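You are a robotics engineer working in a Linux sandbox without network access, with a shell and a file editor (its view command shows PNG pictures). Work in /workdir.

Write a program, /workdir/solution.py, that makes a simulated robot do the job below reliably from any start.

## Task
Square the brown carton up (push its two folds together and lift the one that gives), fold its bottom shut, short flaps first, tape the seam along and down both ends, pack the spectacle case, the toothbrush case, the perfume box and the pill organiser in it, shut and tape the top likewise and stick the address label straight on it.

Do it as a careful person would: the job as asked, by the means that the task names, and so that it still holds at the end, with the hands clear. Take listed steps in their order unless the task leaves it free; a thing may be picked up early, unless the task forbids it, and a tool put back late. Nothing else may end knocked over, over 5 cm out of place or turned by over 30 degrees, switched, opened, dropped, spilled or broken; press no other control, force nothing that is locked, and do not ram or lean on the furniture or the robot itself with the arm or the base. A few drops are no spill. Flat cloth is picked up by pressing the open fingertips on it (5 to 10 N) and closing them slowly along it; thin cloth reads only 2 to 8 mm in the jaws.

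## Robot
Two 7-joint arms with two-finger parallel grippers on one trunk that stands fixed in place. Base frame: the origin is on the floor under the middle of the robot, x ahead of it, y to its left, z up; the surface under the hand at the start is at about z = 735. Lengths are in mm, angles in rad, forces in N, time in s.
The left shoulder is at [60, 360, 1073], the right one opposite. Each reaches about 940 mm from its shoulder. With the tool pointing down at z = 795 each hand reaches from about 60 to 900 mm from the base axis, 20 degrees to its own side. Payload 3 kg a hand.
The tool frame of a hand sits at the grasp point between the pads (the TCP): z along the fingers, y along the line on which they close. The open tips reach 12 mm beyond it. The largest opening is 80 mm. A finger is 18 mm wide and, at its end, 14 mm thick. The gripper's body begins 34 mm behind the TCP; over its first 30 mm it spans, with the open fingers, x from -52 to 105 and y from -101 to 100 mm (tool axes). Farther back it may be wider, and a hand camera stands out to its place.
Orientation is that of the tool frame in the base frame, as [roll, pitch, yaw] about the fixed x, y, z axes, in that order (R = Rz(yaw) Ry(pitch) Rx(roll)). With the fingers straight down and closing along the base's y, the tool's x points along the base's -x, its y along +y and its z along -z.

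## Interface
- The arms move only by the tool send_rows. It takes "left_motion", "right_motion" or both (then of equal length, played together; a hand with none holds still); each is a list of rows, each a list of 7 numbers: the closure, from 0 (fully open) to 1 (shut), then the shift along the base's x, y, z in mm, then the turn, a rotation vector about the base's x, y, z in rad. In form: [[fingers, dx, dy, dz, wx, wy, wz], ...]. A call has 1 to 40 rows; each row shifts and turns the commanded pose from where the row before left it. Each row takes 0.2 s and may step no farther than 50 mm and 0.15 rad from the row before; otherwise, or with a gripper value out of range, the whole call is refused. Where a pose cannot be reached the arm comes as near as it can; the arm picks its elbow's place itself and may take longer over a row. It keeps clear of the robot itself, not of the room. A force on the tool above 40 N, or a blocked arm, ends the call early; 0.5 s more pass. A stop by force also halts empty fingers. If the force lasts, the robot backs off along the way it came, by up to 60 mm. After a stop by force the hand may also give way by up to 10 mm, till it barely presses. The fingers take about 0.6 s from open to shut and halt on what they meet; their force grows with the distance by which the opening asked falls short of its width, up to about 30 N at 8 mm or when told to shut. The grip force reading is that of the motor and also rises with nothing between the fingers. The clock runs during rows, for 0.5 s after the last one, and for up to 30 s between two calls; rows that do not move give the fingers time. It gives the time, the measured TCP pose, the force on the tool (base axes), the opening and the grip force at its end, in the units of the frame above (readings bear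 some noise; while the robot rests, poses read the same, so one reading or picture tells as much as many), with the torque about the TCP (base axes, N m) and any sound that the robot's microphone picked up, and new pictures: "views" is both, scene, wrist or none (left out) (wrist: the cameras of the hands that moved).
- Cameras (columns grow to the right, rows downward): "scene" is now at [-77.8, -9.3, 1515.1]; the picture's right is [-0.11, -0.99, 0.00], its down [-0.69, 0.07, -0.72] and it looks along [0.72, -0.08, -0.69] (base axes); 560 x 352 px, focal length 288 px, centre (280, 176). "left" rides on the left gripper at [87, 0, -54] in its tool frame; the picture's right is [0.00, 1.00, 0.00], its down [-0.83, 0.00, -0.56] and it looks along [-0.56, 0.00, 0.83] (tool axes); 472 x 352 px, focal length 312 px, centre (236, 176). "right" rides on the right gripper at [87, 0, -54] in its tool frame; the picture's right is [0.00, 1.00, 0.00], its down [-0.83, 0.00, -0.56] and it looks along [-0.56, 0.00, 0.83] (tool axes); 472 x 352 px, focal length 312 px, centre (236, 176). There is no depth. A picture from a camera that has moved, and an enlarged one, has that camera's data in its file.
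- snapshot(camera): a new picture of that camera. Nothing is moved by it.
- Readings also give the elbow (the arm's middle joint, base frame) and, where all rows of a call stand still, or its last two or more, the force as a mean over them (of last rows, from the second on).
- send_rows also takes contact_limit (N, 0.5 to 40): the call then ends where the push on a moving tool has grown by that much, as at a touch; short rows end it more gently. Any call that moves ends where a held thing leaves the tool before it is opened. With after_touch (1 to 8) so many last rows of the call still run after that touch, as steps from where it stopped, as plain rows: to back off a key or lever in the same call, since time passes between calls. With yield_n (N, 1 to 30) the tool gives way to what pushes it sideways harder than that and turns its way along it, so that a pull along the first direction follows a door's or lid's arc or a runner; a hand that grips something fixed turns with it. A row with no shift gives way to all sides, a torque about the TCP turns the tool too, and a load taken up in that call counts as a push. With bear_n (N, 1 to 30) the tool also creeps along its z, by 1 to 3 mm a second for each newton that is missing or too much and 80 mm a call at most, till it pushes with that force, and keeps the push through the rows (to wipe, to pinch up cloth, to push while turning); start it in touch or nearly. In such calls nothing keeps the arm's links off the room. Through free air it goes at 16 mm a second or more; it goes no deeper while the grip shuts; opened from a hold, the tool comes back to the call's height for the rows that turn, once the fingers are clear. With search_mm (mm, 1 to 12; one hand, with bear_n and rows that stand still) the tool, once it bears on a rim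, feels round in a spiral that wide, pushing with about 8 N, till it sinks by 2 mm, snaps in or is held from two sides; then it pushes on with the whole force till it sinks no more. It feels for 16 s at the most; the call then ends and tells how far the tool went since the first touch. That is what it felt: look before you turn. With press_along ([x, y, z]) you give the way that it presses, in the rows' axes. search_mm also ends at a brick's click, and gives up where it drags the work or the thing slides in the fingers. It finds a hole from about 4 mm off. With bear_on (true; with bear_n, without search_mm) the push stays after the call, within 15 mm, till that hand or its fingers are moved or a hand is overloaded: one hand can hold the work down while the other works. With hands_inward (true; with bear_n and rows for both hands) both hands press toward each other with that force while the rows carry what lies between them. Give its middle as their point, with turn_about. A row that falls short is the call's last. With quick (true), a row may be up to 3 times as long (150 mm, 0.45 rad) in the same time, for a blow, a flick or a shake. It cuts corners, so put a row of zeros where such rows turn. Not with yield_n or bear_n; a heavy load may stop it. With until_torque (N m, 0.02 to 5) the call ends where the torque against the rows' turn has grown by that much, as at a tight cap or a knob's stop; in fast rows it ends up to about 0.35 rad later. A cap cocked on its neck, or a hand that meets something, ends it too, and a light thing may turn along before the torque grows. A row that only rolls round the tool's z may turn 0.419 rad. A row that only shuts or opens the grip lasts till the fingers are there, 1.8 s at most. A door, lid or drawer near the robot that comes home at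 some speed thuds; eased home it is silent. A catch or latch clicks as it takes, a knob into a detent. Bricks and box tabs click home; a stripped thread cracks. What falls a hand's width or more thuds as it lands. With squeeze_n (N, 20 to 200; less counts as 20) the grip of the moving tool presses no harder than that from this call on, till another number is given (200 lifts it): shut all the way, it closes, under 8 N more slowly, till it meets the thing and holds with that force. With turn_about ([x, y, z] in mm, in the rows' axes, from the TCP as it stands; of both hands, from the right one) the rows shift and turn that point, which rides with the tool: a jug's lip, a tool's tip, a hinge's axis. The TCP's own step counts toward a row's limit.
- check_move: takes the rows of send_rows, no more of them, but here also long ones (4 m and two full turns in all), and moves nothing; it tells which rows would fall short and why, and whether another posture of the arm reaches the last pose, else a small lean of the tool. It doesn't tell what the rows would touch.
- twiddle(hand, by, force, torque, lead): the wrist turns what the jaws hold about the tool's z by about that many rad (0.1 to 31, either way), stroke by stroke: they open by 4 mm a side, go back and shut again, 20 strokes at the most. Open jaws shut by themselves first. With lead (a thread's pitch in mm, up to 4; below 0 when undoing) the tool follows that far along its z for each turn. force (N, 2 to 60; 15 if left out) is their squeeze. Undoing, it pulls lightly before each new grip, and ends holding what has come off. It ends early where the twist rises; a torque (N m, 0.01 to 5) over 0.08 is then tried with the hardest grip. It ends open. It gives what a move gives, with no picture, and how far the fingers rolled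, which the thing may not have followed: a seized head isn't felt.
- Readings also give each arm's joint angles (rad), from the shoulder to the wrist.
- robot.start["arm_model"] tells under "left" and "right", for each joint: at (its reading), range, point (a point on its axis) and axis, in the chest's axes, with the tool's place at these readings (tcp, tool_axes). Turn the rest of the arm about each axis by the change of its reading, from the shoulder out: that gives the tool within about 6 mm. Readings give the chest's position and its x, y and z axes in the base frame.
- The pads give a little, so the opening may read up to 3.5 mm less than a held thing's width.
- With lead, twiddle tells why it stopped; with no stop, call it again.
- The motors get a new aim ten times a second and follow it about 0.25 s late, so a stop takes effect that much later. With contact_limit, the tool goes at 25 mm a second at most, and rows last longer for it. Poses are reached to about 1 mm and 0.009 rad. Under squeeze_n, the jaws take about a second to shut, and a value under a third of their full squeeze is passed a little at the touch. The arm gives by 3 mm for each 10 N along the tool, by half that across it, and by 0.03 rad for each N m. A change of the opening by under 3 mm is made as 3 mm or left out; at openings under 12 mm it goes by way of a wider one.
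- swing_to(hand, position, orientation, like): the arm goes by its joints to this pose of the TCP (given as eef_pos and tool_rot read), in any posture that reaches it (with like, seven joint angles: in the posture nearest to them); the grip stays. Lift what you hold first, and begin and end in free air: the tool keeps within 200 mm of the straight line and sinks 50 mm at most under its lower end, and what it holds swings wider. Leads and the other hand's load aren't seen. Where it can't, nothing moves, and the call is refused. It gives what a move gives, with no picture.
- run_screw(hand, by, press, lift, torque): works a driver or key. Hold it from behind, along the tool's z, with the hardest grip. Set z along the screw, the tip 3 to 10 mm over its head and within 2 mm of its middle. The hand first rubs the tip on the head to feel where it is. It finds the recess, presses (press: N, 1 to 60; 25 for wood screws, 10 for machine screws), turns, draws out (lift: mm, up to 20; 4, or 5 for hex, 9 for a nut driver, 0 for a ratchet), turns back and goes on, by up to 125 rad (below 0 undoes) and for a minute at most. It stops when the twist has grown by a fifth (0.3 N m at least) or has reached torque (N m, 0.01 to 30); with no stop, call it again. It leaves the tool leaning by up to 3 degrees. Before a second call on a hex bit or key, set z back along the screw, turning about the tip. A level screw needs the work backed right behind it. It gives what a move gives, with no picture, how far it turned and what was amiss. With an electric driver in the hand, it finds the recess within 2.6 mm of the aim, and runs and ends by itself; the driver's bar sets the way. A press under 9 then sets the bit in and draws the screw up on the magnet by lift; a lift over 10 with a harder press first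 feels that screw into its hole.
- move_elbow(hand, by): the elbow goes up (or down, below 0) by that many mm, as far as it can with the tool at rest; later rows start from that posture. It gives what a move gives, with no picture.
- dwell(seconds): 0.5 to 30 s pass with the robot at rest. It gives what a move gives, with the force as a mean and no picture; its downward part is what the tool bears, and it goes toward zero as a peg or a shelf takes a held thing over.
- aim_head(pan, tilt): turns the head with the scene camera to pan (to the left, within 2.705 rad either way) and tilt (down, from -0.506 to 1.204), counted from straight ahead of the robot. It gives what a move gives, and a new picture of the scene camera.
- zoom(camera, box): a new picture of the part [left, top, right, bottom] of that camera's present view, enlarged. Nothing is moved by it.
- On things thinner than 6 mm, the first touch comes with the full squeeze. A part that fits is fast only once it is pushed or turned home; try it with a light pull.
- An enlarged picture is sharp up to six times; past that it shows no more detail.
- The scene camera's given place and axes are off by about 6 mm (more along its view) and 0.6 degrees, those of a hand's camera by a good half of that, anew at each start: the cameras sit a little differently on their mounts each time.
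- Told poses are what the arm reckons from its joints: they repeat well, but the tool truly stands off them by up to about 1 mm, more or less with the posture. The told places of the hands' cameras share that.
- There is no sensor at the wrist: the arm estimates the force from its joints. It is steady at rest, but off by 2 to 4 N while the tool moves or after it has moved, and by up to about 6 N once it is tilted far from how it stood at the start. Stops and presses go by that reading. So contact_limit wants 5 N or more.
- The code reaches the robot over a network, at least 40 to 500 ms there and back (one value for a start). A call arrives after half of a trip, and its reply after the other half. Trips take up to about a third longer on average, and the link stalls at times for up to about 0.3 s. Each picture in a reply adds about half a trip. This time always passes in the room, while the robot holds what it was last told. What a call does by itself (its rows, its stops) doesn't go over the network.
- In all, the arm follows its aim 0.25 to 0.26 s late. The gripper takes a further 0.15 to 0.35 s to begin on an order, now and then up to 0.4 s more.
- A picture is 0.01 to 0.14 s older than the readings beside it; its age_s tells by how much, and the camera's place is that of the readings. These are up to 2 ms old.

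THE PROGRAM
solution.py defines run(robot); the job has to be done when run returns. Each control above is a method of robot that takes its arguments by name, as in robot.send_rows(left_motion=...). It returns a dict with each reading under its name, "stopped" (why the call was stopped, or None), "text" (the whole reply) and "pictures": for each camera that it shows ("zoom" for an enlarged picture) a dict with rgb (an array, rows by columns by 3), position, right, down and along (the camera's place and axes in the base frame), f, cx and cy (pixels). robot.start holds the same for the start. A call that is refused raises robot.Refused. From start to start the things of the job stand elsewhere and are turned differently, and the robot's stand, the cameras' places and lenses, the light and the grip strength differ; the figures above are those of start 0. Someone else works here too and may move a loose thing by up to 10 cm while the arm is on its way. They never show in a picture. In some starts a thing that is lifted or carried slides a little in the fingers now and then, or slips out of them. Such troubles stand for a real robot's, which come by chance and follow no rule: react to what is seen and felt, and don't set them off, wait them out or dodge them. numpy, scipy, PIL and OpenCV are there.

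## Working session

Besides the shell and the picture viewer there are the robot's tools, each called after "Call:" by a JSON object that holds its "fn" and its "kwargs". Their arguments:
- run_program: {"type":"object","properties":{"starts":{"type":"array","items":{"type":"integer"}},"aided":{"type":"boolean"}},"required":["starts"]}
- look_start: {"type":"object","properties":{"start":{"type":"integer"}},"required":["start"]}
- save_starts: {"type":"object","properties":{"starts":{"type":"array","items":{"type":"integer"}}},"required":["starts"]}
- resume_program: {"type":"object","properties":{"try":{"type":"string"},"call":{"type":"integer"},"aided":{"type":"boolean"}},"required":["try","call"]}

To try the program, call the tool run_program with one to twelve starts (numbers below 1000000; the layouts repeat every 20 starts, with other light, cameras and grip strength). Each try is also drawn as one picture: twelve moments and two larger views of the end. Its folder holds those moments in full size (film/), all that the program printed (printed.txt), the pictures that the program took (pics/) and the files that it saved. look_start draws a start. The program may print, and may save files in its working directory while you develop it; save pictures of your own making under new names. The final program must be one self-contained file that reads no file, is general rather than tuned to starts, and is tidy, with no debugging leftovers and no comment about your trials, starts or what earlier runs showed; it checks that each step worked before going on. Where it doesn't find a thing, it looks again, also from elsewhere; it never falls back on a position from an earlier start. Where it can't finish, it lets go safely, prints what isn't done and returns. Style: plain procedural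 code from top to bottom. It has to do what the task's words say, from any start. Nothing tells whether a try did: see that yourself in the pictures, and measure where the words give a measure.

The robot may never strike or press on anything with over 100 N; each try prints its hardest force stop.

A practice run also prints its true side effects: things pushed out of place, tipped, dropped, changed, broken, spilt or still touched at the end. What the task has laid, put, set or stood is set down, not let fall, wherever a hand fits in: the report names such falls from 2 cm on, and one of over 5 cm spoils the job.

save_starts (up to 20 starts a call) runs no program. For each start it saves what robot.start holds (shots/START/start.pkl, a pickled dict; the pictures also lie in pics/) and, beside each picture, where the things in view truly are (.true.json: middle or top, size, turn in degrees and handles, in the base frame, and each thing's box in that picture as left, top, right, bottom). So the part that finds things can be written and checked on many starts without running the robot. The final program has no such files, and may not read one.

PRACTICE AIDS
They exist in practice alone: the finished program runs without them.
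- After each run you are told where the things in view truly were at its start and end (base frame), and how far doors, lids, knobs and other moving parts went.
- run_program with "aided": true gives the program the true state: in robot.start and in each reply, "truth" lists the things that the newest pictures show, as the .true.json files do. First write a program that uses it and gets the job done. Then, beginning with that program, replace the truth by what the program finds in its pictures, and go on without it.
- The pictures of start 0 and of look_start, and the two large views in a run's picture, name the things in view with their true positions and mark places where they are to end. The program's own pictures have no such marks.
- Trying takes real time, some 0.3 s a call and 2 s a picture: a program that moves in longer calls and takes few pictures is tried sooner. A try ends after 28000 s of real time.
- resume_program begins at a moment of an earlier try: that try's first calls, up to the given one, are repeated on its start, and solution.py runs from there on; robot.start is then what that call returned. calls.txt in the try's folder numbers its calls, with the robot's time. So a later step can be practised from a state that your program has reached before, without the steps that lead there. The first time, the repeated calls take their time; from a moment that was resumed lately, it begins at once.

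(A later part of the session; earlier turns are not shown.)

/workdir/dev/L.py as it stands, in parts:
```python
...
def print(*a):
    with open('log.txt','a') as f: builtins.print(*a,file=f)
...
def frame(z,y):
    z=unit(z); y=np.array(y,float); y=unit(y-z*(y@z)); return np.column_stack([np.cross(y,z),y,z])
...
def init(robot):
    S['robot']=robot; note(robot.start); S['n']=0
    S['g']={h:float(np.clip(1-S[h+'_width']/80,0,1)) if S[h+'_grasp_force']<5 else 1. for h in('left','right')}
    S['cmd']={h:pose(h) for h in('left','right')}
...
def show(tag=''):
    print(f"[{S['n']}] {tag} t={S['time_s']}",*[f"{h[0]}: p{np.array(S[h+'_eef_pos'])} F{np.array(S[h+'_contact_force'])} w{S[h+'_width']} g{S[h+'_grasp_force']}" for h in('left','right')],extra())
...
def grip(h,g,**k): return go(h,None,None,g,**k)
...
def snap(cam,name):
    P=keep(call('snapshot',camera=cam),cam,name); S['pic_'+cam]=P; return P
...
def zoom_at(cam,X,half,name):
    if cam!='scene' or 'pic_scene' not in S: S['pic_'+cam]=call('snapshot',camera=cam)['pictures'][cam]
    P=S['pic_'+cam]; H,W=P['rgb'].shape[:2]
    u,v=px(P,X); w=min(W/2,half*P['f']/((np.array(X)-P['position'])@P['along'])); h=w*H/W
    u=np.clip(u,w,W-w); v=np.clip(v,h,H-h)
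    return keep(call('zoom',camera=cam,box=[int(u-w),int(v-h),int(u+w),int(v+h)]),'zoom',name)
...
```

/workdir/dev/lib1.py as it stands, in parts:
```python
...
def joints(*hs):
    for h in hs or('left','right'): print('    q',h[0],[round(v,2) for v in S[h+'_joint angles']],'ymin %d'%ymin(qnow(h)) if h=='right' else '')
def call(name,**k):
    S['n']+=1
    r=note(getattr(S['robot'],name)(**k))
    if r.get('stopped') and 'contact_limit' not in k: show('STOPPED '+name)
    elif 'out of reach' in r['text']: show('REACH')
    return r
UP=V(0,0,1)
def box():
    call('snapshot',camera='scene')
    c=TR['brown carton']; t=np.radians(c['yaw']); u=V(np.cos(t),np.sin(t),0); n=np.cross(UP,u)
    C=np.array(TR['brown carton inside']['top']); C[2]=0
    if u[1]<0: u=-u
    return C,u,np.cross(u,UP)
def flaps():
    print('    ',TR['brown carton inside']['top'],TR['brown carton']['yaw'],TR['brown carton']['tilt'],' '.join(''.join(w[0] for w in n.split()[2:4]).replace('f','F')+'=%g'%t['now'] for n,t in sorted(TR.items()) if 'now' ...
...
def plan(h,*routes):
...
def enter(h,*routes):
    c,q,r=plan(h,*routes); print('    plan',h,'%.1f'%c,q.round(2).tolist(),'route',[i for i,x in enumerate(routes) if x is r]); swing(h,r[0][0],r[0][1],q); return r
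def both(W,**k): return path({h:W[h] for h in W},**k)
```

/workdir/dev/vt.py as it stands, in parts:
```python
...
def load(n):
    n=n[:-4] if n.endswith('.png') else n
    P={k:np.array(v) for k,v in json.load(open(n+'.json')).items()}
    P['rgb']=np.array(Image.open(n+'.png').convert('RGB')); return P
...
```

View /workdir/m.png

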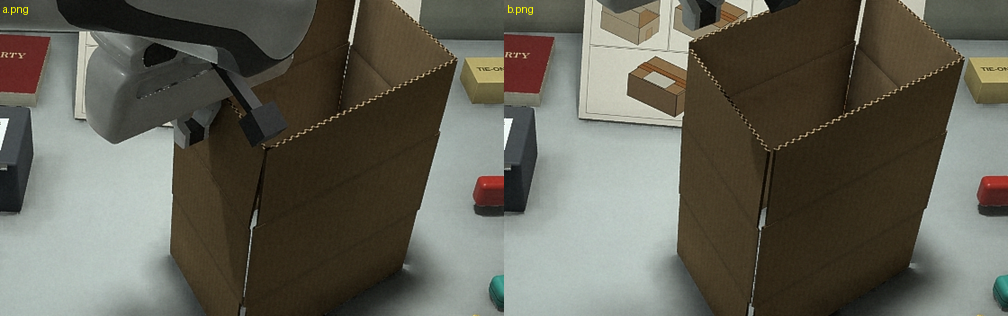

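```bash
cd /workdir; ls; ls dev; cat dev/lib0.py; cat dev/lib1.py
```

```text
dev
m.png
pics
runs
shots
solution.py
start0
L.py
e1.py
e10.py
e11.py
e12.py
e13.py
e14.py
e15.py
e2.py
e3.py
e4.py
e5.py
e6.py
e7.py
e8.py
e9.py
kin.py
last.sh
lg.sh
lib0.py
lib1.py
mk.sh
mont.py
vt.py
import numpy as np, json, time
from scipy.spatial.transform import Rotation as Rot
from PIL import Image
np.set_printoptions(precision=1,suppress=True,linewidth=200)
S={}
import builtins
def print(*a):
    with open('log.txt','a') as f: builtins.print(*a,file=f)
TR={}
D=np.diag([-1.,1,-1])
def V(*a): return np.array(a,float)
def unit(v): v=np.array(v,float); return v/np.linalg.norm(v)
def rot(axis,deg): return Rot.from_rotvec(unit(axis)*np.radians(deg)).as_matrix()
def frame(z,y):
    z=unit(z); y=np.array(y,float); y=unit(y-z*(y@z)); return np.column_stack([np.cross(y,z),y,z])
def note(r):
    for k,v in r.items():
        if k not in('pictures','truth'): S[k]=v
    if r.get('truth'):
        t=r['truth']
        t=t['things'] if isinstance(t,dict) else t
        for x in t: TR[x['name']]=x
        S['seen']=[x['name'] for x in t]
    return r
def init(robot):
    S['robot']=robot; note(robot.start); S['n']=0
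    S['g']={h:float(np.clip(1-S[h+'_width']/80,0,1)) if S[h+'_grasp_force']<5 else 1. for h in('left','right')}
    S['cmd']={h:pose(h) for h in('left','right')}
def pose(h):
    return np.array(S[h+'_eef_pos'],float), Rot.from_euler('xyz',S[h+'_tool_rot']).as_matrix()
def extra():
    return ' | '.join(l for l in S['text'].split('\n') if not any(l.startswith(k) for k in('time_s','left_','right_','chest','head pan','pictures','stops so')) and 'joints allow' not in l).replace('the force on the tool changed by as much as was asked; the commanded pose now lies on the row\'s line, as far along as the tool got','TOUCH')
def show(tag=''):
    print(f"[{S['n']}] {tag} t={S['time_s']}",*[f"{h[0]}: p{np.array(S[h+'_eef_pos'])} F{np.array(S[h+'_contact_force'])} w{S[h+'_width']} g{S[h+'_grasp_force']}" for h in('left','right')],extra())
def call(name,**k):
    S['n']+=1
    return note(getattr(S['robot'],name)(**k))
def path(way,step=45,turn=.14,**k):
    """way: {hand:[(p,R[,g]),...]} equal lengths"""
    rows={h:[] for h in way}; cur=dict(S['cmd'])
    N=len(next(iter(way.values())))
    for i in range(N):
        dd={}
        for h in way:
            w=way[h][i]; p0,R0=cur[h]
            p=p0 if w[0] is None else np.array(w[0],float); R=R0 if w[1] is None else w[1]
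            if len(w)>2: S['g'][h]=w[2]
            dd[h]=(p-p0,Rot.from_matrix(R@R0.T).as_rotvec()); cur[h]=(p,R)
        n=max(int(max(np.linalg.norm(d)/step,np.linalg.norm(w)/turn)-1e-6)+1 for d,w in dd.values())
        for h in way: rows[h]+=[[float(S['g'][h]),*map(float,dd[h][0]/n),*map(float,dd[h][1]/n)]]*n
    n=len(next(iter(rows.values()))); c=(n+39)//40; m=(n+c-1)//c
    for i in range(0,n,m):
        r=call('send_rows',**{h+'_motion':rows[h][i:i+m] for h in way},**k)
        if r['stopped']: break
    for h in way: S['cmd'][h]=pose(h) if (r['stopped'] or 'bear_n' in k or 'yield_n' in k) else cur[h]
    return r
def go(h,p=None,R=None,g=None,**k):
    return path({h:[(p,R) if g is None else (p,R,g)]},**k)
def by(h,d,**k): return go(h,S['cmd'][h][0]+np.array(d,float),**k)
def grip(h,g,**k): return go(h,None,None,g,**k)
def keep(r,cam,name):
    P=r['pictures'][cam]
    Image.fromarray(P['rgb']).save(name+'.png')
    json.dump({k:(v.tolist() if hasattr(v,'tolist') else v) for k,v in P.items() if k!='rgb'},open(name+'.json','w'))
    return P
def snap(cam,name):
    P=keep(call('snapshot',camera=cam),cam,name); S['pic_'+cam]=P; return P
def px(P,X):
    d=np.array(X,float)-P['position']; z=d@P['along']
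    return np.stack([P['cx']+P['f']*(d@P['right'])/z,P['cy']+P['f']*(d@P['down'])/z],-1)
def zoom_at(cam,X,half,name):
    if cam!='scene' or 'pic_scene' not in S: S['pic_'+cam]=call('snapshot',camera=cam)['pictures'][cam]
    P=S['pic_'+cam]; H,W=P['rgb'].shape[:2]
    u,v=px(P,X); w=min(W/2,half*P['f']/((np.array(X)-P['position'])@P['along'])); h=w*H/W
    u=np.clip(u,w,W-w); v=np.clip(v,h,H-h)
    return keep(call('zoom',camera=cam,box=[int(u-w),int(v-h),int(u+w),int(v+h)]),'zoom',name)
def head(pan,tilt):
    r=call('aim_head',pan=pan,tilt=tilt); S['pic_scene']=r['pictures']['scene']
def carton():
    c=TR.get('brown carton')
    print('    C',c and [c[k] for k in('centre','yaw','tilt')],'' if 'brown carton' in S['seen'] else '(old)',' '.join(''.join(w[0] for w in n.split()[2:]).replace('f','F',1 if 'front' in n else 0).rstrip('f')+'=%g'%t['now'] for n,t in sorted(TR.items()) if 'now' in t and n in S['seen']))
def cam_pose(X,along,right,dist):
    """tool pose that puts the hand camera at dist from X, looking along"""
    a=unit(along); r=unit(np.array(right,float)-a*(a@np.array(right,float))); d=np.cross(a,r)
    C=np.column_stack([r,d,a]); Ct=np.array([[0,1,0],[-.8277,0,-.5611],[-.5611,0,.8277]]).T
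    R=C@Ct.T; R=Rot.from_matrix(R).as_matrix()
    return np.array(X,float)-a*dist-R@V(87,0,-54),R
np.set_printoptions(precision=1)
def joints(*hs):
    for h in hs or('left','right'): print('    q',h[0],[round(v,2) for v in S[h+'_joint angles']],'elbow',np.array(S[h+'_elbow']).round())
def st(tag):
    show(tag); carton()
def gun():
    g=TR.get('red tape gun')
    if 'red tape gun' not in S['seen']: print('    gun unseen'); return
    p,R=pose('right'); print('    G',g['centre'],g['yaw'],g['tilt'],'in tool: centre',R.T@(np.array(g['centre'])-p),'handle',R.T@(np.array(g['handles'][0])-p),'T',S['right_ft_torque'])

LIM=np.array([[-2.862,2.862],[-1.727,1.727],[-2.862,2.862],[.105,3.036],[-2.862,2.862],[-.575,3.124],[-3.647,2.076]])
SH={'left':V(60,360,1073),'right':V(60,-360,1073)}
SG={'left':V(-1,1,-1,1,-1,1,-1),'right':np.ones(7)}
def about(i,t):
    t=np.asarray(t,float); M=np.zeros(t.shape+(3,3)); j,k=(i+1)%3,(i+2)%3
    M[...,i,i]=1; M[...,j,j]=M[...,k,k]=np.cos(t); M[...,k,j]=np.sin(t); M[...,j,k]=-np.sin(t); return M
OFF=[V(0,0,0),V(0,0,0),V(0,0,316),V(82.5,0,0),V(-82.5,0,384),V(0,0,0),V(-88,0,0)]
def chain(h,q):
    q=np.asarray(q,float)*SG[h]; R=np.eye(3); p=SH[h]; out=[]
    for i in range(7):
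        p=p+R@OFF[i]; R=R@about(1 if i%2 else 2,q[...,i]); out.append((p+0*R[...,0],R))
    return out+[(p+207*R[...,2],R)]
def postures(h,p,R,n=240):
    q7=np.tile(np.linspace(-np.pi,np.pi,n,endpoint=False),4); b5=np.repeat([0,0,1,1],n); b2=np.repeat([1,-1,1,-1],n)
    R6=R@about(2,-q7); W=p-207*R[:,2]+88*R6[...,0]-SH[h]
    A,B=316*384-82.5**2,82.5*700
    with np.errstate(invalid='ignore'):
        q4=np.arctan2(B,A)+np.arccos(((W**2).sum(1)-2*82.5**2-316**2-384**2)/2/np.hypot(A,B))
        u=about(1,-q4)@V(82.5,0,316)+OFF[4]; w=np.einsum('nji,nj->ni',R6,W)
        q5=np.arcsin(-w[:,1]/u[:,0])
    q5=np.where(b5,np.pi-q5,q5)
    q6=np.arctan2(u[:,0]*np.cos(q5),u[:,2])-np.arctan2(w[:,0],w[:,2])
    R3=R6@about(1,-q6)@about(2,-q5)@about(1,-q4)
    q2=b2*np.arccos(np.clip(R3[:,2,2],-1,1)); q1=np.arctan2(b2*R3[:,1,2],b2*R3[:,0,2]); q3=np.arctan2(b2*R3[:,2,1],-b2*R3[:,2,0])
    Q=np.stack([q1,q2,q3,q4,q5,q6,q7],1)*SG[h]; mid=LIM.mean(1)
    Q=Q[np.isfinite(Q).all(1)]; Q=(Q-mid+np.pi)%(2*np.pi)-np.pi+mid
    return Q[((Q>LIM[:,0])&(Q<LIM[:,1])).all(1)]
BALLS=[(2,(0,0,0),58),(2,(0,0,-100),62),(3,(0,68,0),50),(3,(0,-68,0),50),(3,(-82.5,0,80),60),(4,(0,0,-200),62),(4,(0,0,0),58),(4,(0,85,0),48),(4,(0,-85,0),48),(6,(0,0,-35),50),(6,(0,0,60),50),
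       (7,(0,70,-66),36),(7,(0,-70,-66),36),(7,(87,0,-62),24)]
RAD=np.array([b[2] for b in BALLS])
def balls(h,Q):
    c=chain(h,Q); return np.stack([c[i][0]+c[i][1]@V(*o) for i,o,r in BALLS],-2)
def qnow(h): return np.array(S[h+'_joint angles'])
def ymin(Q):
    B=balls('right',Q); return np.where(B[...,0]-RAD<560,B[...,1]-RAD,B[...,1]-RAD+120).min(-1)
def posture(h,p,R,near=None,wall=-500):
    Q=postures(h,np.array(p,float),R)
    if not len(Q): return None
    near=V(0,.4,0,1.8,0,1,-.8) if near is None else near
    m=np.minimum(Q-LIM[:,0],LIM[:,1]-Q)
    c=((Q-near)**2*V(1,1,1,.3,.3,.3,.2)).sum(1)+20*(np.clip(.5-m,0,None)**2).sum(1)
    if h=='right': c+=(np.clip(wall+30-ymin(Q),0,None)/20)**2
    return Q[c.argmin()]
def swing(h,p=None,R=None,q=None):
    if p is None: p,R=chain(h,q)[-1]
    if q is None: q=posture(h,p,R)
    r=call('swing_to',hand=h,position=[float(v) for v in p],orientation=[float(v) for v in Rot.from_matrix(R).as_euler('xyz')],like=[float(v) for v in q])
    S['cmd'][h]=pose(h); return r
REST=V(0,-.5,0,1.9,0,1.74,0)
def joints(*hs):
    for h in hs or('left','right'): print('    q',h[0],[round(v,2) for v in S[h+'_joint angles']],'ymin %d'%ymin(qnow(h)) if h=='right' else '')
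def call(name,**k):
    S['n']+=1
    r=note(getattr(S['robot'],name)(**k))
    if r.get('stopped') and 'contact_limit' not in k: show('STOPPED '+name)
    elif 'out of reach' in r['text']: show('REACH')
    return r
UP=V(0,0,1)
def box():
    call('snapshot',camera='scene')
    c=TR['brown carton']; t=np.radians(c['yaw']); u=V(np.cos(t),np.sin(t),0); n=np.cross(UP,u)
    C=np.array(TR['brown carton inside']['top']); C[2]=0
    if u[1]<0: u=-u
    return C,u,np.cross(u,UP)
def flaps():
    print('    ',TR['brown carton inside']['top'],TR['brown carton']['yaw'],TR['brown carton']['tilt'],' '.join(''.join(w[0] for w in n.split()[2:4]).replace('f','F')+'=%g'%t['now'] for n,t in sorted(TR.items()) if 'now' in t and n in S['seen'] and (abs(t['now'])>1)))
def track(h,q,poses,gain=0.,rest=None):
    """joint paths (steps, postures, 7) that the arm takes from the postures q along the poses"""
    q=np.atleast_2d(np.array(q,float)); out=[]
    for p,R in poses:
        for _ in range(3):
            c=chain(h,q); t,Q=c[-1]
            A=np.stack([c[i][1][...,1 if i%2 else 2]*SG[h][i] for i in range(7)],1); P=np.stack([c[i][0] for i in range(7)],1)
            J=np.concatenate([np.cross(A,t[:,None]-P)/1000,A],2)
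            e=np.concatenate([(p-t)/1000,Rot.from_matrix(R@Q.transpose(0,2,1)).as_rotvec()],1)
            q=q+np.clip((J@np.linalg.solve(J.transpose(0,2,1)@J+1e-4*np.eye(6),e[...,None]))[...,0],-.3,.3)
        out.append(q)
    return np.array(out)
def between(a,b,step=25,turn=.1):
    d=b[0]-a[0]; w=Rot.from_matrix(b[1]@a[1].T).as_rotvec(); n=int(max(np.linalg.norm(d)/step,np.linalg.norm(w)/turn))+1
    return [(a[0]+d*s,Rot.from_rotvec(w*s).as_matrix()@a[1]) for s in np.arange(1,n+1)/n]
WALL=[-560.]
def strain(h,Q):
    m=np.minimum(Q-LIM[:,0],LIM[:,1]-Q); m[...,3]=np.minimum(m[...,3],Q[...,3]-.45)
    c=(np.clip(1-m/.35,0,None)**2).sum(-1)*10
    B=balls(h,Q)
    c=c+(np.clip(1-(B[...,:11,2]-RAD[:11]-790)/30,0,None)**2).sum(-1)
    if h=='right': c=c+10*np.clip(1-(ymin(Q)-WALL[0])/40,0,None)**2
    return c
def dense(poses):
    return [poses[0]]+[x for a,b in zip(poses,poses[1:]) for x in between(a,b,40,.15)]
def plan(h,*routes):
    best=(1e9,None,None)
    for r in routes:
        P=dense([x[:2] for x in r]); Q=postures(h,*P[0],n=120)
        if not len(Q): continue
        T=track(h,Q,P); miss=np.linalg.norm(chain(h,T)[-1][0]-np.array([p for p,R in P])[:,None],axis=-1)
        c=(strain(h,T)+miss**2).max(0)+((T[...,2]**2+T[...,1]**2).mean(0))*.5+.05*((Q-qnow(h))**2).sum(1)
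        i=c.argmin()
        if c[i]<best[0]: best=(c[i],Q[i],r)
    return best
def flipped(r): return [(w[0],w[1]@np.diag([-1.,-1,1]),*w[2:]) for w in r]
def enter(h,*routes):
    c,q,r=plan(h,*routes); print('    plan',h,'%.1f'%c,q.round(2).tolist(),'route',[i for i,x in enumerate(routes) if x is r]); swing(h,r[0][0],r[0][1],q); return r
def both(W,**k): return path({h:W[h] for h in W},**k)
```

```bash
cd /workdir; cat dev/e12.py; echo ------; cat dev/e15.py; echo -----; cat dev/mk.sh dev/lg.sh dev/last.sh dev/mont.py; cat dev/e10.py
```

```text
def run(robot):
    init(robot)
    head(0,.72)
    c=np.array(TR['brown carton']['centre']); c[2]=0
    yaw=TR['brown carton']['yaw']+90
    Z=rot([0,0,1],yaw)
    yl=120; yr=-290; yd=-120; x=-3; G=.45; TIP=V(-9,0,12)
    def hands(A,C,ll,lr,Q=Z):
        RL=Q@rot([1,0,0],-ll)@frame([0,0,-1],[1,0,0]); RR=Q@rot([1,0,0],lr)@frame([0,0,-1],[-1,0,0])
        return (A-RL@TIP,RL,G),(C-RR@TIP,RR,G)
    def two(*W,**k):
        W=[hands(c+Z@V(x,yl-dl,zl),c+Z@V(x,yr+dr,zr),6,8) for dl,zl,dr,zr in W]; path({'left':[w[0] for w in W],'right':[w[1] for w in W]},**k)
    push=lambda:(S['left_contact_force'][1]-S['right_contact_force'][1])/2
    two((-10,830,-10,830)); two((-10,750,-10,750),step=20)
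    zt={}
    for h in('left','right'):
        by(h,[0,0,-20],step=1.5,contact_limit=6); p,R=pose(h); zt[h]=(p+R@V(9,0,12))[2]; show('table %.1f'%zt[h]); by(h,[0,0,3])
    hl=zt['left']+2.5; hr=zt['right']+8.5
    two((-10,hl,-10,hr),(7,hl,7,hr),step=4); print(push())
    def dia(th,pre):
        t,a=np.radians([th,th*.415])
        return 240*(1-np.cos(a))+pre,hl+240*np.sin(a)+1,170*(1-np.cos(t-a))+pre,hr+170*np.sin(t-a)-3
    two(dia(6,7),dia(12,7),dia(20,6),dia(28,5),step=5); print(push())
    two(dia(45,4),dia(60,3),step=10); print(push()); joints()
    dl,zl,dr,zr=dia(60,3); M=c+Z@V(x,(yl-dl+yr+dr)/2,(zl+zr)/2)
    def air(M,th,lean,roll,yaw):
        d=np.sqrt(240**2+170**2+2*240*170*np.cos(np.radians(th)))/2-2
        Q=rot([0,0,1],yaw)@rot([0,1,0],roll)
        return hands(M+Q@V(0,d,0),M+Q@V(0,-d,0),lean,lean,Q)
    def seq(a,b,n,tag,**k):
        W=[air(a[0]+(b[0]-a[0])*s,*[u+(v-u)*s for u,v in zip(a[1:],b[1:])]) for s in np.arange(1,n+1)/n]
        path({'left':[w[0] for w in W],'right':[w[1] for w in W]},views='scene',**k); print(tag,'%.1f'%push()); carton(); joints(); return b
    k=(M,60,7,0,yaw)
    Y=c[1]-60; X=c[0]-30
    k=seq(k,(V(X-30,Y,940),75,50,0,0),16,'up')
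    k=seq(k,(V(X-50,Y,950),85,90,0,0),12,'lean')
    k=seq(k,(V(X-50,Y,950),95,90,90,0),20,'roll')
    k=seq(k,(V(X,Y,900),126,90,90,0),14,'over')
    k=seq(k,(V(X,Y,874),126,90,90,0),5,'down')
    k=seq(k,(V(X,Y,874),60,90,90,0),25,'rel')
    path({h:[(S['cmd'][h][0]+V(0,0,200),None)] for h in('left','right')}); joints()
    for h in('left','right'): swing(h,q=REST)
    head(0,.72); zoom_at('scene',[X,Y,900],300,'a'); carton()
    for n in S['seen']:
        if 'carton' in n: print(TR[n])
------
def run(robot):
    init(robot)
    C,u,v=box(); C=C+u*3*0
    def tip(o,side,a,rho=46,tau=36):
        a,t=np.radians([a,tau]); z=-o*np.sin(t)-UP*np.cos(t); R=frame(z,np.cross(z,v*side))
        X=C+o*120+UP*918+rho*(-o*np.sin(a)+UP*np.cos(a))+(o*np.cos(a)+UP*np.sin(a))*(3.5+14*abs(np.cos(a+t)))-v*side*26
        return X-12*z,R,1.
    O={'left':u,'right':-u}
    def route(h,side):
        p,R,g=tip(O[h],side,-20); return [(p+UP*100+O[h]*20,R,g)]+[tip(O[h],side,a) for a in(-20,30,60,90,125)]
    side=min((1,-1),key=lambda s:sum(plan(h,route(h,s))[0] for h in O))
    for h in O: grip(h,1); enter(h,route(h,side))
    both({h:[route(h,side)[1]] for h in O},step=20); a0=-20
    for a in(10,30,60,90,110,128):
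        both({h:[tip(O[h],side,x) for x in np.linspace(a0,a,5)[1:]] for h in O},views='scene'); a0=a; show('a=%d'%a); flaps()
    zoom_at('scene',C+UP*900,250,'a'); joints()
    both({h:[tip(O[h],side,x) for x in(110,90,70,50)]+[route(h,side)[0]] for h in O},views='scene'); flaps(); zoom_at('scene',C+UP*900,250,'b')
    call('dwell',seconds=10); snap('scene','x'); flaps()
-----
#!/bin/bash
cat /workdir/dev/lib0.py /workdir/dev/lib1.py "$@" > /workdir/solution.py
#!/bin/bash
cd $(/workdir/dev/last.sh); cat log.txt | cut -c1-600 | sed 's/ w0.0 g[12].\..//g; s/ [bFlr][bt]=-\?0\b\( \|$\)/ /g; s/ [bFlr][bt]=-\?0\b\( \|$\)/ /g; s/  */ /g' | if [ "$1" = r ]; then sed 's/ l: p.* r: / /'; elif [ "$1" = l ]; then sed 's/ r: p\[[^]]*\] F\[[^]]*\]\( w[0-9.]* g[0-9.]*\)\?//'; else cat; fi; grep -A12 Traceback printed.txt | tail -6
#!/bin/bash
ls -d /workdir/runs/* | sort -t/ -k4 -n | tail -1
import sys
from PIL import Image, ImageDraw
def mont(files,out,cols=2,scale=1.0,label=True):
    ims=[Image.open(f).convert('RGB') for f in files]
    if scale!=1: ims=[i.resize((int(i.width*scale),int(i.height*scale)),Image.LANCZOS) for i in ims]
    w=max(i.width for i in ims);h=max(i.height for i in ims)
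    rows=(len(ims)+cols-1)//cols
    M=Image.new('RGB',(w*cols,h*rows))
    for k,i in enumerate(ims):
        if label: ImageDraw.Draw(i).text((3,3),files[k].split('/')[-1],fill=(255,255,0))
        M.paste(i,((k%cols)*w,(k//cols)*h))
    M.save(out)
if __name__=='__main__':
    mont(sys.argv[3:],'/workdir/m.png',int(sys.argv[1]),float(sys.argv[2]))
def run(robot):
    init(robot)
    for h in('right','left'): swing(h,q=REST); show('rest'); joints(h)
    head(0,.72); print(S['seen']); snap('scene','s0'); print(S['seen'])
    if 'red tape gun' not in TR: zoom_at('scene',V(830,-450,764),200,'z'); print(S['seen'])
    if 'red tape gun' not in TR: head(-.4,.6); print(S['seen'])
    if 'red tape gun' not in TR: swing('right',V(650,-400,1000),D); snap('right','z'); print(S['seen'])
    g=TR['red tape gun']; t=np.radians(g['yaw']); a=V(np.cos(t),np.sin(t),0); H=np.array(g['handles'][0]); print(g)
    R=frame([0,0,-1],np.cross([0,0,-1],-a))
    P=H+a*46
    grip('right',.4)
    swing('right',P+V(0,0,120),R); show('over'); joints('right')
    go('right',P+V(0,0,-4),R,views='both',step=20); show('at'); gun(); joints('right')
    go('right',P+V(0,0,-17),R,contact_limit=6,step=2,views='both'); show('palm'); gun(); joints('right')
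    grip('right',1,views='both'); show('shut'); gun()
    by('right',[0,0,10],step=3,views='both'); show('lift'); gun()
    by('right',[0,0,60],step=10,views='both'); show('lift'); gun()
    zoom_at('scene',P+V(0,-60,70),200,'a')
    W=V(700,-100,1080)
    go('right',V(720,-330,1080),R,step=25,views='both'); show(); gun(); joints('right')
    z=rot([0,0,1],-30)@V(0,1,0); R2=frame(z,np.cross(z,[0,0,1]))
    p0,R0=S['cmd']['right']; w=Rot.from_matrix(R2@R0.T).as_rotvec()
    for s in np.arange(1,7)/6:
        go('right',p0+(W-p0)*s,Rot.from_rotvec(w*s).as_matrix()@R0); joints('right')
    snap('scene','x'); show(); gun()
    X=W+V(0,0,-192)
    p,Rl=cam_pose(X+V(0,0,50),-z,np.cross(-z,[0,0,1]),260); swing('left',p,Rl); show(); joints('left'); snap('left','e')
```

View /workdir/start0/pics/000_scene.png

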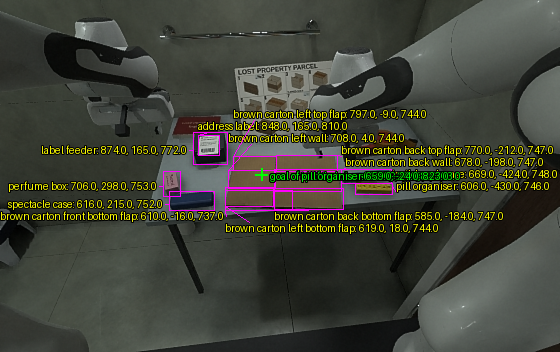

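```bash
cd /workdir; ls runs; python3 -c "
import json
t=json.load(open('shots/14/pics/000_scene.true.json'))
t=t['things'] if isinstance(t,dict) else t
for x in t: print(x)
"; cat runs/024_start14/log.txt | cut -c1-400
```

```text
002_start1
003_start16
004_start16
005_start16
006_start16
007_start16
008_start16
009_start16
010_start16
011_start14
012_start14
013_start16
014_start14
014_start16
015_start14
016_start14
017_start14
018_start14
019_start14
020_start14
021_start14
022_start14
023_start14
024_start14
025_start14
026_start14
027_start14
{'name': 'brown carton', 'centre': [713.0, -28.0, 737.0], 'size': [240.0, 101.0, 4.0], 'yaw': -93.0, 'tilt': 0, 'foot_top_z': [735.0, 738.0]}
{'name': 'spectacle case', 'centre': [615.0, 276.0, 752.0], 'size': [145.0, 52.0, 34.0], 'yaw': 95.0, 'tilt': 0, 'foot_top_z': [735.0, 769.0], 'box': [167, 186, 209, 204]}
{'name': 'brown carton inside', 'top': [668.0, -26.0, 823.0], 'size': [228.0, 158.0], 'yaw': -93.0}
{'name': 'toothbrush case', 'centre': [673.0, -465.0, 748.0], 'size': [185.0, 32.0, 26.0], 'yaw': -82.0, 'tilt': 0, 'foot_top_z': [735.0, 761.0], 'box': [357, 170, 403, 184]}
{'name': 'perfume box', 'centre': [703.0, 228.0, 753.0], 'size': [85.0, 45.0, 36.0], 'yaw': -72.0, 'tilt': 0, 'foot_top_z': [735.0, 771.0], 'box': [192, 168, 217, 187]}
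{'name': 'pill organiser', 'centre': [591.0, -396.0, 746.0], 'size': [125.0, 34.0, 22.0], 'yaw': 77.0, 'tilt': 0, 'foot_top_z': [735.0, 757.0], 'box': [352, 186, 387, 200]}
{'name': 'address label', 'centre': [814.0, 200.0, 810.0], 'size': [76.0, 114.0, 0.0], 'yaw': -93.0, 'tilt': 0, 'foot_top_z': [809.0, 811.0], 'box': [201, 139, 224, 157]}
{'name': 'brown carton back bottom flap', 'centre': [611.0, -193.0, 747.0], 'handles': [[574.0, -230.0, 747.0]], 'moves': 'turns', 'axis': [-0.05, -1.0, 0.0], 'pivot': [654.0, -195.0, 747.0], 'now': 0.0, 'shut_open': [90.0, 0.0], 'box': [284, 183, 348, 201]}
{'name': 'brown carton back wall', 'centre': [705.0, -197.0, 747.0], 'moves': 'turns', 'axis': [-1.0, 0.05, 0.0], 'pivot': [699.0, -317.0, 745.0], 'now': 178.0, 'shut_open': [90.0, 0.0], 'box': [282, 165, 345, 184]}
{'name': 'label feeder', 'centre': [840.0, 199.0, 772.0], 'size': [120.0, 118.0, 75.0], 'yaw': -93.0, 'tilt': 0, 'foot_top_z': [735.0, 810.0], 'box': [197, 136, 232, 165]}
{'name': 'brown carton left bottom flap', 'centre': [625.0, 12.0, 744.0], 'handles': [[589.0, -14.0, 745.0]], 'moves': 'turns', 'axis': [-0.05, -1.0, 0.03], 'pivot': [668.0, 10.0, 744.0], 'now': 0.0, 'shut_open': [90.0, 0.0], 'box': [238, 182, 283, 201]}
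{'name': 'brown carton front bottom flap', 'centre': [619.0, -23.0, 737.0], 'handles': [[586.0, 17.0, 737.0]], 'moves': 'turns', 'axis': [0.05, 1.0, 0.0], 'pivot': [662.0, -25.0, 737.0], 'now': 0.0, 'shut_open': [90.0, 0.0], 'box': [238, 185, 302, 203]}
{'name': 'brown carton left wall', 'centre': [714.0, 7.0, 744.0], 'moves': 'turns', 'axis': [-1.0, 0.05, 0.0], 'pivot': [710.0, -78.0, 745.0], 'now': 2.0, 'shut_open': [90.0, 0.0], 'box': [239, 166, 283, 184]}
{'name': 'brown carton back top flap', 'centre': [798.0, -202.0, 747.0], 'handles': [[833.0, -204.0, 747.0]], 'moves': 'turns', 'axis': [0.05, 1.0, 0.0], 'pivot': [755.0, -200.0, 747.0], 'now': 0.0, 'shut_open': [90.0, 0.0], 'box': [282, 152, 339, 165]}
{'name': 'brown carton left top flap', 'centre': [804.0, 3.0, 744.0], 'handles': [[839.0, 1.0, 744.0]], 'moves': 'turns', 'axis': [0.05, 1.0, -0.03], 'pivot': [761.0, 5.0, 744.0], 'now': 0.0, 'shut_open': [90.0, 0.0], 'box': [242, 153, 281, 167]}
{'name': 'brown carton front top flap', 'centre': [806.0, -32.0, 737.0], 'handles': [[841.0, -34.0, 737.0]], 'moves': 'turns', 'axis': [-0.05, -1.0, 0.0], 'pivot': [763.0, -30.0, 737.0], 'now': 0.0, 'shut_open': [90.0, 0.0]}
[4] table 735.5 t=8.9 l: p[717.3 111.6 748.3] F[ 2.  -2.2  1.5] w43.9 g0.1 r: p[ 694.2 -337.6  760.8] F[1.9 0.9 1.5] w43.9 g0.0 stopped in row 13 (left hand): TOUCH
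[6] table 736.2 t=12.7 l: p[717.1 111.8 751.4] F[-0.1 -2.   0.4] w43.9 g0.1 r: p[ 694.7 -337.7  749.3] F[-0.7  1.3  2.2] w43.9 g0.0 stopped in row 11 (right hand): TOUCH
11.95
7.45
5.4
    q l [0.11, 0.79, 0.34, 1.54, -0.19, 0.82, -1.15] 
    q r [-0.12, 0.57, 0.21, 1.89, 0.04, 0.68, -1.49] ymin -488
up 3.0
    C [[656.0, -26.0, 877.0], -90.0, 30]  bb=0 bw=103.9 Fb=-0 lb=0 lt=0 lw=76.1 rb=-0 rt=0.1 rw=76.1
    q l [-0.63, 0.72, 1.02, 1.99, 0.49, 0.57, -1.77] 
    q r [-0.62, 0.46, 0.63, 2.0, 0.77, 0.96, -2.14] ymin -552
lean 3.5
    C [[637.0, -35.0, 878.0], -90.0, 35]  bw=91.5 Fb=-0 Ft=0.3 lb=0 lt=0 lw=88.5 rb=-0 rt=0.1 rw=88.5
    q l [-0.9, 1.3, 1.26, 2.02, 0.72, 0.64, -2.26] 
    q r [-0.84, 0.77, 0.74, 1.96, 1.08, 1.31, -2.45] ymin -626
roll 3.7
    C [[554.0, -43.0, 944.0], -129.0, 91]  bb=0 bw=81.5 Fb=-0 Ft=0.3 lb=0 lt=0 lw=98.5 rb=-0 rt=0.1 rw=98.5
    q l [-0.79, 1.05, 1.14, 2.01, 1.06, 0.78, -0.87] 
    q r [-0.73, 0.67, 0.63, 2.0, 1.19, 1.38, -0.93] ymin -600
over 3.7
    C [[593.0, -74.0, 891.0], -137.0, 90]  bb=0 bt=0 bw=50.6 Fb=-0 Ft=0.3 lb=0 lt=0 lw=129.4 rb=-0
    q l [-0.56, 1.21, 1.03, 1.74, 0.99, 0.79, -0.84] 
    q r [-0.58, 0.89, 0.6, 1.78, 1.17, 1.29, -0.91] ymin -588
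down 3.8
    C [[593.0, -74.0, 871.0], -137.0, 90]  bb=0 bt=-0.1 bw=50.9 Fb=-0 Ft=0.2 lb=0 lt=0 lw=129.1 rb=-0
    q l [-0.55, 1.25, 1.01, 1.71, 0.98, 0.8, -0.86] 
    q r [-0.56, 0.94, 0.58, 1.75, 1.16, 1.29, -0.94] ymin -589
rel 0.4
    C [[609.0, -37.0, 871.0], -127.0, 90]  bb=0 bw=87.8 Fb=-0 Ft=0.2 lb=0 lt=0 lw=92.2 rb=-0 rt=0.1 rw=92.2
    q l [-0.68, 1.19, 0.96, 1.77, 0.93, 0.91, -0.84] 
    q r [-0.65, 0.95, 0.53, 1.71, 1.08, 1.41, -0.91] ymin -615
    q l [-0.85, 0.84, 1.2, 1.89, 1.05, 0.93, -0.61] 
    q r [-0.76, 0.55, 0.64, 1.83, 1.21, 1.51, -0.68] ymin -589
    C [[609.0, -37.0, 871.0], -127.0, 90]  rb=-0
{'name': 'brown carton', 'centre': [609.0, -37.0, 871.0], 'size': [240.0, 101.0, 4.0], 'yaw': -127.0, 'tilt': 90, 'foot_top_z': [821.0, 922.0]}
{'name': 'brown carton right bottom flap', 'centre': [607.0, -184.0, 961.0], 'handles': [[585.0, -169.0, 996.0]], 'moves': 'turns', 'axis': [-0.82, 0.57, 0.0], 'pivot': [607.0, -184.0, 918.0], 'now': -0.0, 'shut_open': [90.0, 0.0]}
```

```bash
cd /workdir; cat > dev/e15.py <<'E'
def run(robot):
    init(robot)
    C,u,v=box(); flaps(); call('dwell',seconds=30); C,u,v=box(); flaps()
    def tip(o,side,a,tau,rho=46):
        a,t=np.radians([a,tau]); z=-o*np.sin(t)-UP*np.cos(t); R=frame(z,np.cross(z,v*side))
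        X=C+o*120+UP*918+rho*(-o*np.sin(a)+UP*np.cos(a))+(o*np.cos(a)+UP*np.sin(a))*(3.5+14*abs(np.cos(a+t)))-v*side*26
        return X-12*z,R,1.
    O={'left':u,'right':-u}
    T=lambda a:np.interp(a,[-20,30,128],[14,20,32])
    def route(h,side):
        p,R,g=tip(O[h],side,-20,T(-20)); return [(p+UP*70,R,g)]+[tip(O[h],side,a,T(a)) for a in(-20,30,60,90,125)]
    side=min((1,-1),key=lambda s:sum(plan(h,route(h,s))[0] for h in O))
    for h in O: grip(h,1); enter(h,route(h,side))
    both({h:[route(h,side)[1]] for h in O},step=20); a0=-20
    for a in(10,30,60,90,110,128):
        both({h:[tip(O[h],side,x,T(x)) for x in np.linspace(a0,a,5)[1:]] for h in O},views='scene'); a0=a; show('a=%d'%a); flaps()
    zoom_at('scene',C+UP*900,250,'a'); joints()
    both({h:[tip(O[h],side,x,T(x)) for x in(110,90,70,50)]+[route(h,side)[0]] for h in O},views='scene'); flaps(); zoom_at('scene',C+UP*900,250,'b')
    call('dwell',seconds=10); snap('scene','x'); flaps()
E
dev/mk.sh dev/e15.py
```

```text
(no output)
```

Call:
{"fn": "resume_program", "kwargs": {"try": "024_start14", "call": 21, "aided": true}}

```text
start 14: the program ran to its end; ended at 121 s after 20 calls; force stops 0; side effects: none; picture: runs/028_start14/film.png
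truly, at the start (base frame, mm): brown carton middle [713.0, -28.0, 737.0], turned -93.0 degrees; spectacle case middle [615.0, 276.0, 752.0], turned 95.0 degrees; brown carton inside top [668.0, -26.0, 823.0], turned -93.0 degrees; toothbrush case middle [673.0, -465.0, 748.0], turned -82.0 degrees; perfume box middle [703.0, 228.0, 753.0], turned -72.0 degrees; pill organiser middle [591.0, -396.0, 746.0], turned 77.0 degrees; address label middle [814.0, 200.0, 810.0], turned -93.0 degrees; brown carton back bottom flap middle [611.0, -193.0, 747.0], turned to 0.0 degrees (shut 90.0, open 0.0); brown carton back wall middle [705.0, -197.0, 747.0], turned to 178.0 degrees (shut 90.0, open 0.0); label feeder middle [840.0, 199.0, 772.0], turned -93.0 degrees; brown carton left bottom flap middle [625.0, 12.0, 744.0], turned to 0.0 degrees (shut 90.0, open 0.0); brown carton front bottom flap middle [619.0, -23.0, 737.0], turned to 0.0 degrees (shut 90.0, open 0.0); brown carton left wall middle [714.0, 7.0, 744.0], turned to 2.0 degrees (shut 90.0, open 0.0); brown carton back top flap middle [798.0, -202.0, 747.0], turned to 0.0 degrees (shut 90.0, open 0.0); brown carton left top flap middle [804.0, 3.0, 744.0], turned to 0.0 degrees (shut 90.0, open 0.0); brown carton front top flap middle [806.0, -32.0, 737.0], turned to 0.0 degrees (shut 90.0, open 0.0)
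truly, at the end (base frame, mm): brown carton middle [613.0, -30.0, 871.0], turned -126.0 degrees; spectacle case middle [615.0, 276.0, 752.0], turned 95.0 degrees; brown carton inside top [683.0, -81.0, 916.0], turned -126.0 degrees; toothbrush case middle [673.0, -465.0, 748.0], turned -82.0 degrees; perfume box middle [703.0, 228.0, 753.0], turned -72.0 degrees; pill organiser middle [591.0, -396.0, 746.0], turned 77.0 degrees; address label middle [814.0, 200.0, 810.0], turned -93.0 degrees; brown carton left bottom flap middle [729.0, -15.0, 938.0], turned to 62.4 degrees (shut 90.0, open 0.0); brown carton right bottom flap middle [634.0, -151.0, 936.0], turned to 66.0 degrees (shut 90.0, open 0.0); brown carton left wall middle [753.0, 15.0, 871.0], turned to 87.7 degrees (shut 90.0, open 0.0); brown carton right wall middle [609.0, -182.0, 871.0], turned to 87.7 degrees (shut 90.0, open 0.0); brown carton front bottom flap middle [613.0, -30.0, 965.0], turned to -0.0 degrees (shut 90.0, open 0.0); brown carton back bottom flap middle [750.0, -138.0, 965.0], turned to -1.0 degrees (shut 90.0, open 0.0); brown carton back wall middle [749.0, -137.0, 871.0], turned to 92.3 degrees (shut 90.0, open 0.0); brown carton left top flap middle [753.0, 15.0, 782.0], turned to 0.0 degrees (shut 90.0, open 0.0); brown carton right top flap middle [609.0, -182.0, 782.0], turned to 0.1 degrees (shut 90.0, open 0.0)
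truly, parts that move: brown carton back bottom flap turns from 90 (shut) to 0 (open) degrees: 0 at the start, -1 to 0 on the way, -1 at the end; brown carton back wall turns from 90 (shut) to 0 (open) degrees: 178 at the start, 87.8 to 178 on the way, 92.3 at the end; brown carton left bottom flap turns from 90 (shut) to 0 (open) degrees: 0 at the start, 0 to 118.2 on the way, 62.4 at the end; brown carton front bottom flap turns from 90 (shut) to 0 (open) degrees: 0 at the start, 0 to 0 on the way, -0 at the end; brown carton left wall turns from 90 (shut) to 0 (open) degrees: 2 at the start, 2 to 92.2 on the way, 87.7 at the end; brown carton back top flap turns from 90 (shut) to 0 (open) degrees: 0 at the start, 0 to 0 on the way, 0 at the end; brown carton left top flap turns from 90 (shut) to 0 (open) degrees: 0 at the start, 0 to 0 on the way, 0 at the end; brown carton front top flap turns from 90 (shut) to 0 (open) degrees: 0 at the start, 0 to 0.2 on the way, 0.2 at the end
```

```bash
cd /workdir; dev/lg.sh; R=$(dev/last.sh); python3 dev/mont.py 2 1 $R/a.png $R/b.png
```

```text
 [678.0, -89.0, 916.0] -127.0 90 
 [678.0, -89.0, 916.0] -127.0 90 
 plan left 1.5 [0.07, 0.9, 0.57, 0.9, -0.2, 1.48, -3.3] route [0]
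 plan right 0.4 [0.38, -0.1, -0.09, 2.34, 0.21, 0.72, -2.36] route [0]
[9] a=10 t=98.5 l: p[737.1 33.4 977.5] F[-0.1 2.6 -1.6] r: p[ 577.9 -178.7 977.3] F[-1.9 -3. -0.8] 
 [679.0, -86.0, 917.0] -126.0 90 bw=91.5 lb=7.5 lw=88.5 rb=7.4 rw=88.5
[10] a=30 t=100.1 l: p[727.4 19.2 975.4] F[2.8 4.7 1.5] r: p[ 589.3 -165.3 974.9] F[-5.7 -5.3 -0.6] 
 [680.0, -85.0, 920.0] -127.0 91 bw=92 lb=28.7 lw=88 rb=27.8 rw=88
[11] a=60 t=101.7 l: p[712. -1.1 957.4] F[0.3 5.4 0.5] r: p[ 604.1 -145.1 956.8] F[-4.1 -4.9 2.7] 
 [682.0, -83.0, 916.0] -126.0 90 bw=91.4 lb=59.2 lw=88.6 rb=55.4 rw=88.6
[12] a=90 t=103.3 l: p[707.1 -7.7 941.8] F[2.2 6.3 3.9] r: p[ 609.1 -139.7 941.7] F[-4.6 -6. 8.6] 
 [682.0, -83.0, 916.0] -126.0 90 bw=91.5 lb=82.4 lw=88.5 rb=80.1 rw=88.5
[13] a=110 t=104.8 l: p[705.9 -9.4 929.6] F[1.5 5.5 5.6] r: p[ 610.1 -137.5 929.9] F[-3. -3.6 9.1] 
 [682.0, -83.0, 916.0] -126.0 90 bw=91.5 lb=100.4 lw=88.5 rb=104 rw=88.5
[14] a=128 t=106.4 l: p[706.4 -8.9 916. ] F[-3. 0.1 6.7] r: p[ 609. -138. 917.2] F[-1.3 -1.2 7.9] 
 [682.0, -83.0, 916.0] -126.0 90 bw=91.5 lb=118.2 lw=88.5 rb=124 rw=88.5
 q l [-0.02, 1.01, 0.68, 1.15, -0.03, 1.23, -3.35] 
 q r [0.28, 0.27, 0.15, 2.26, 1.1, 0.25, -3.11] ymin -415
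 [683.0, -81.0, 916.0] -126.0 90 bw=92.3 lb=62.4 lw=87.7 rb=66 rw=87.7
 [683.0, -81.0, 916.0] -126.0 90 bw=92.3 lb=62.4 lw=87.7 rb=66 rw=87.7
```

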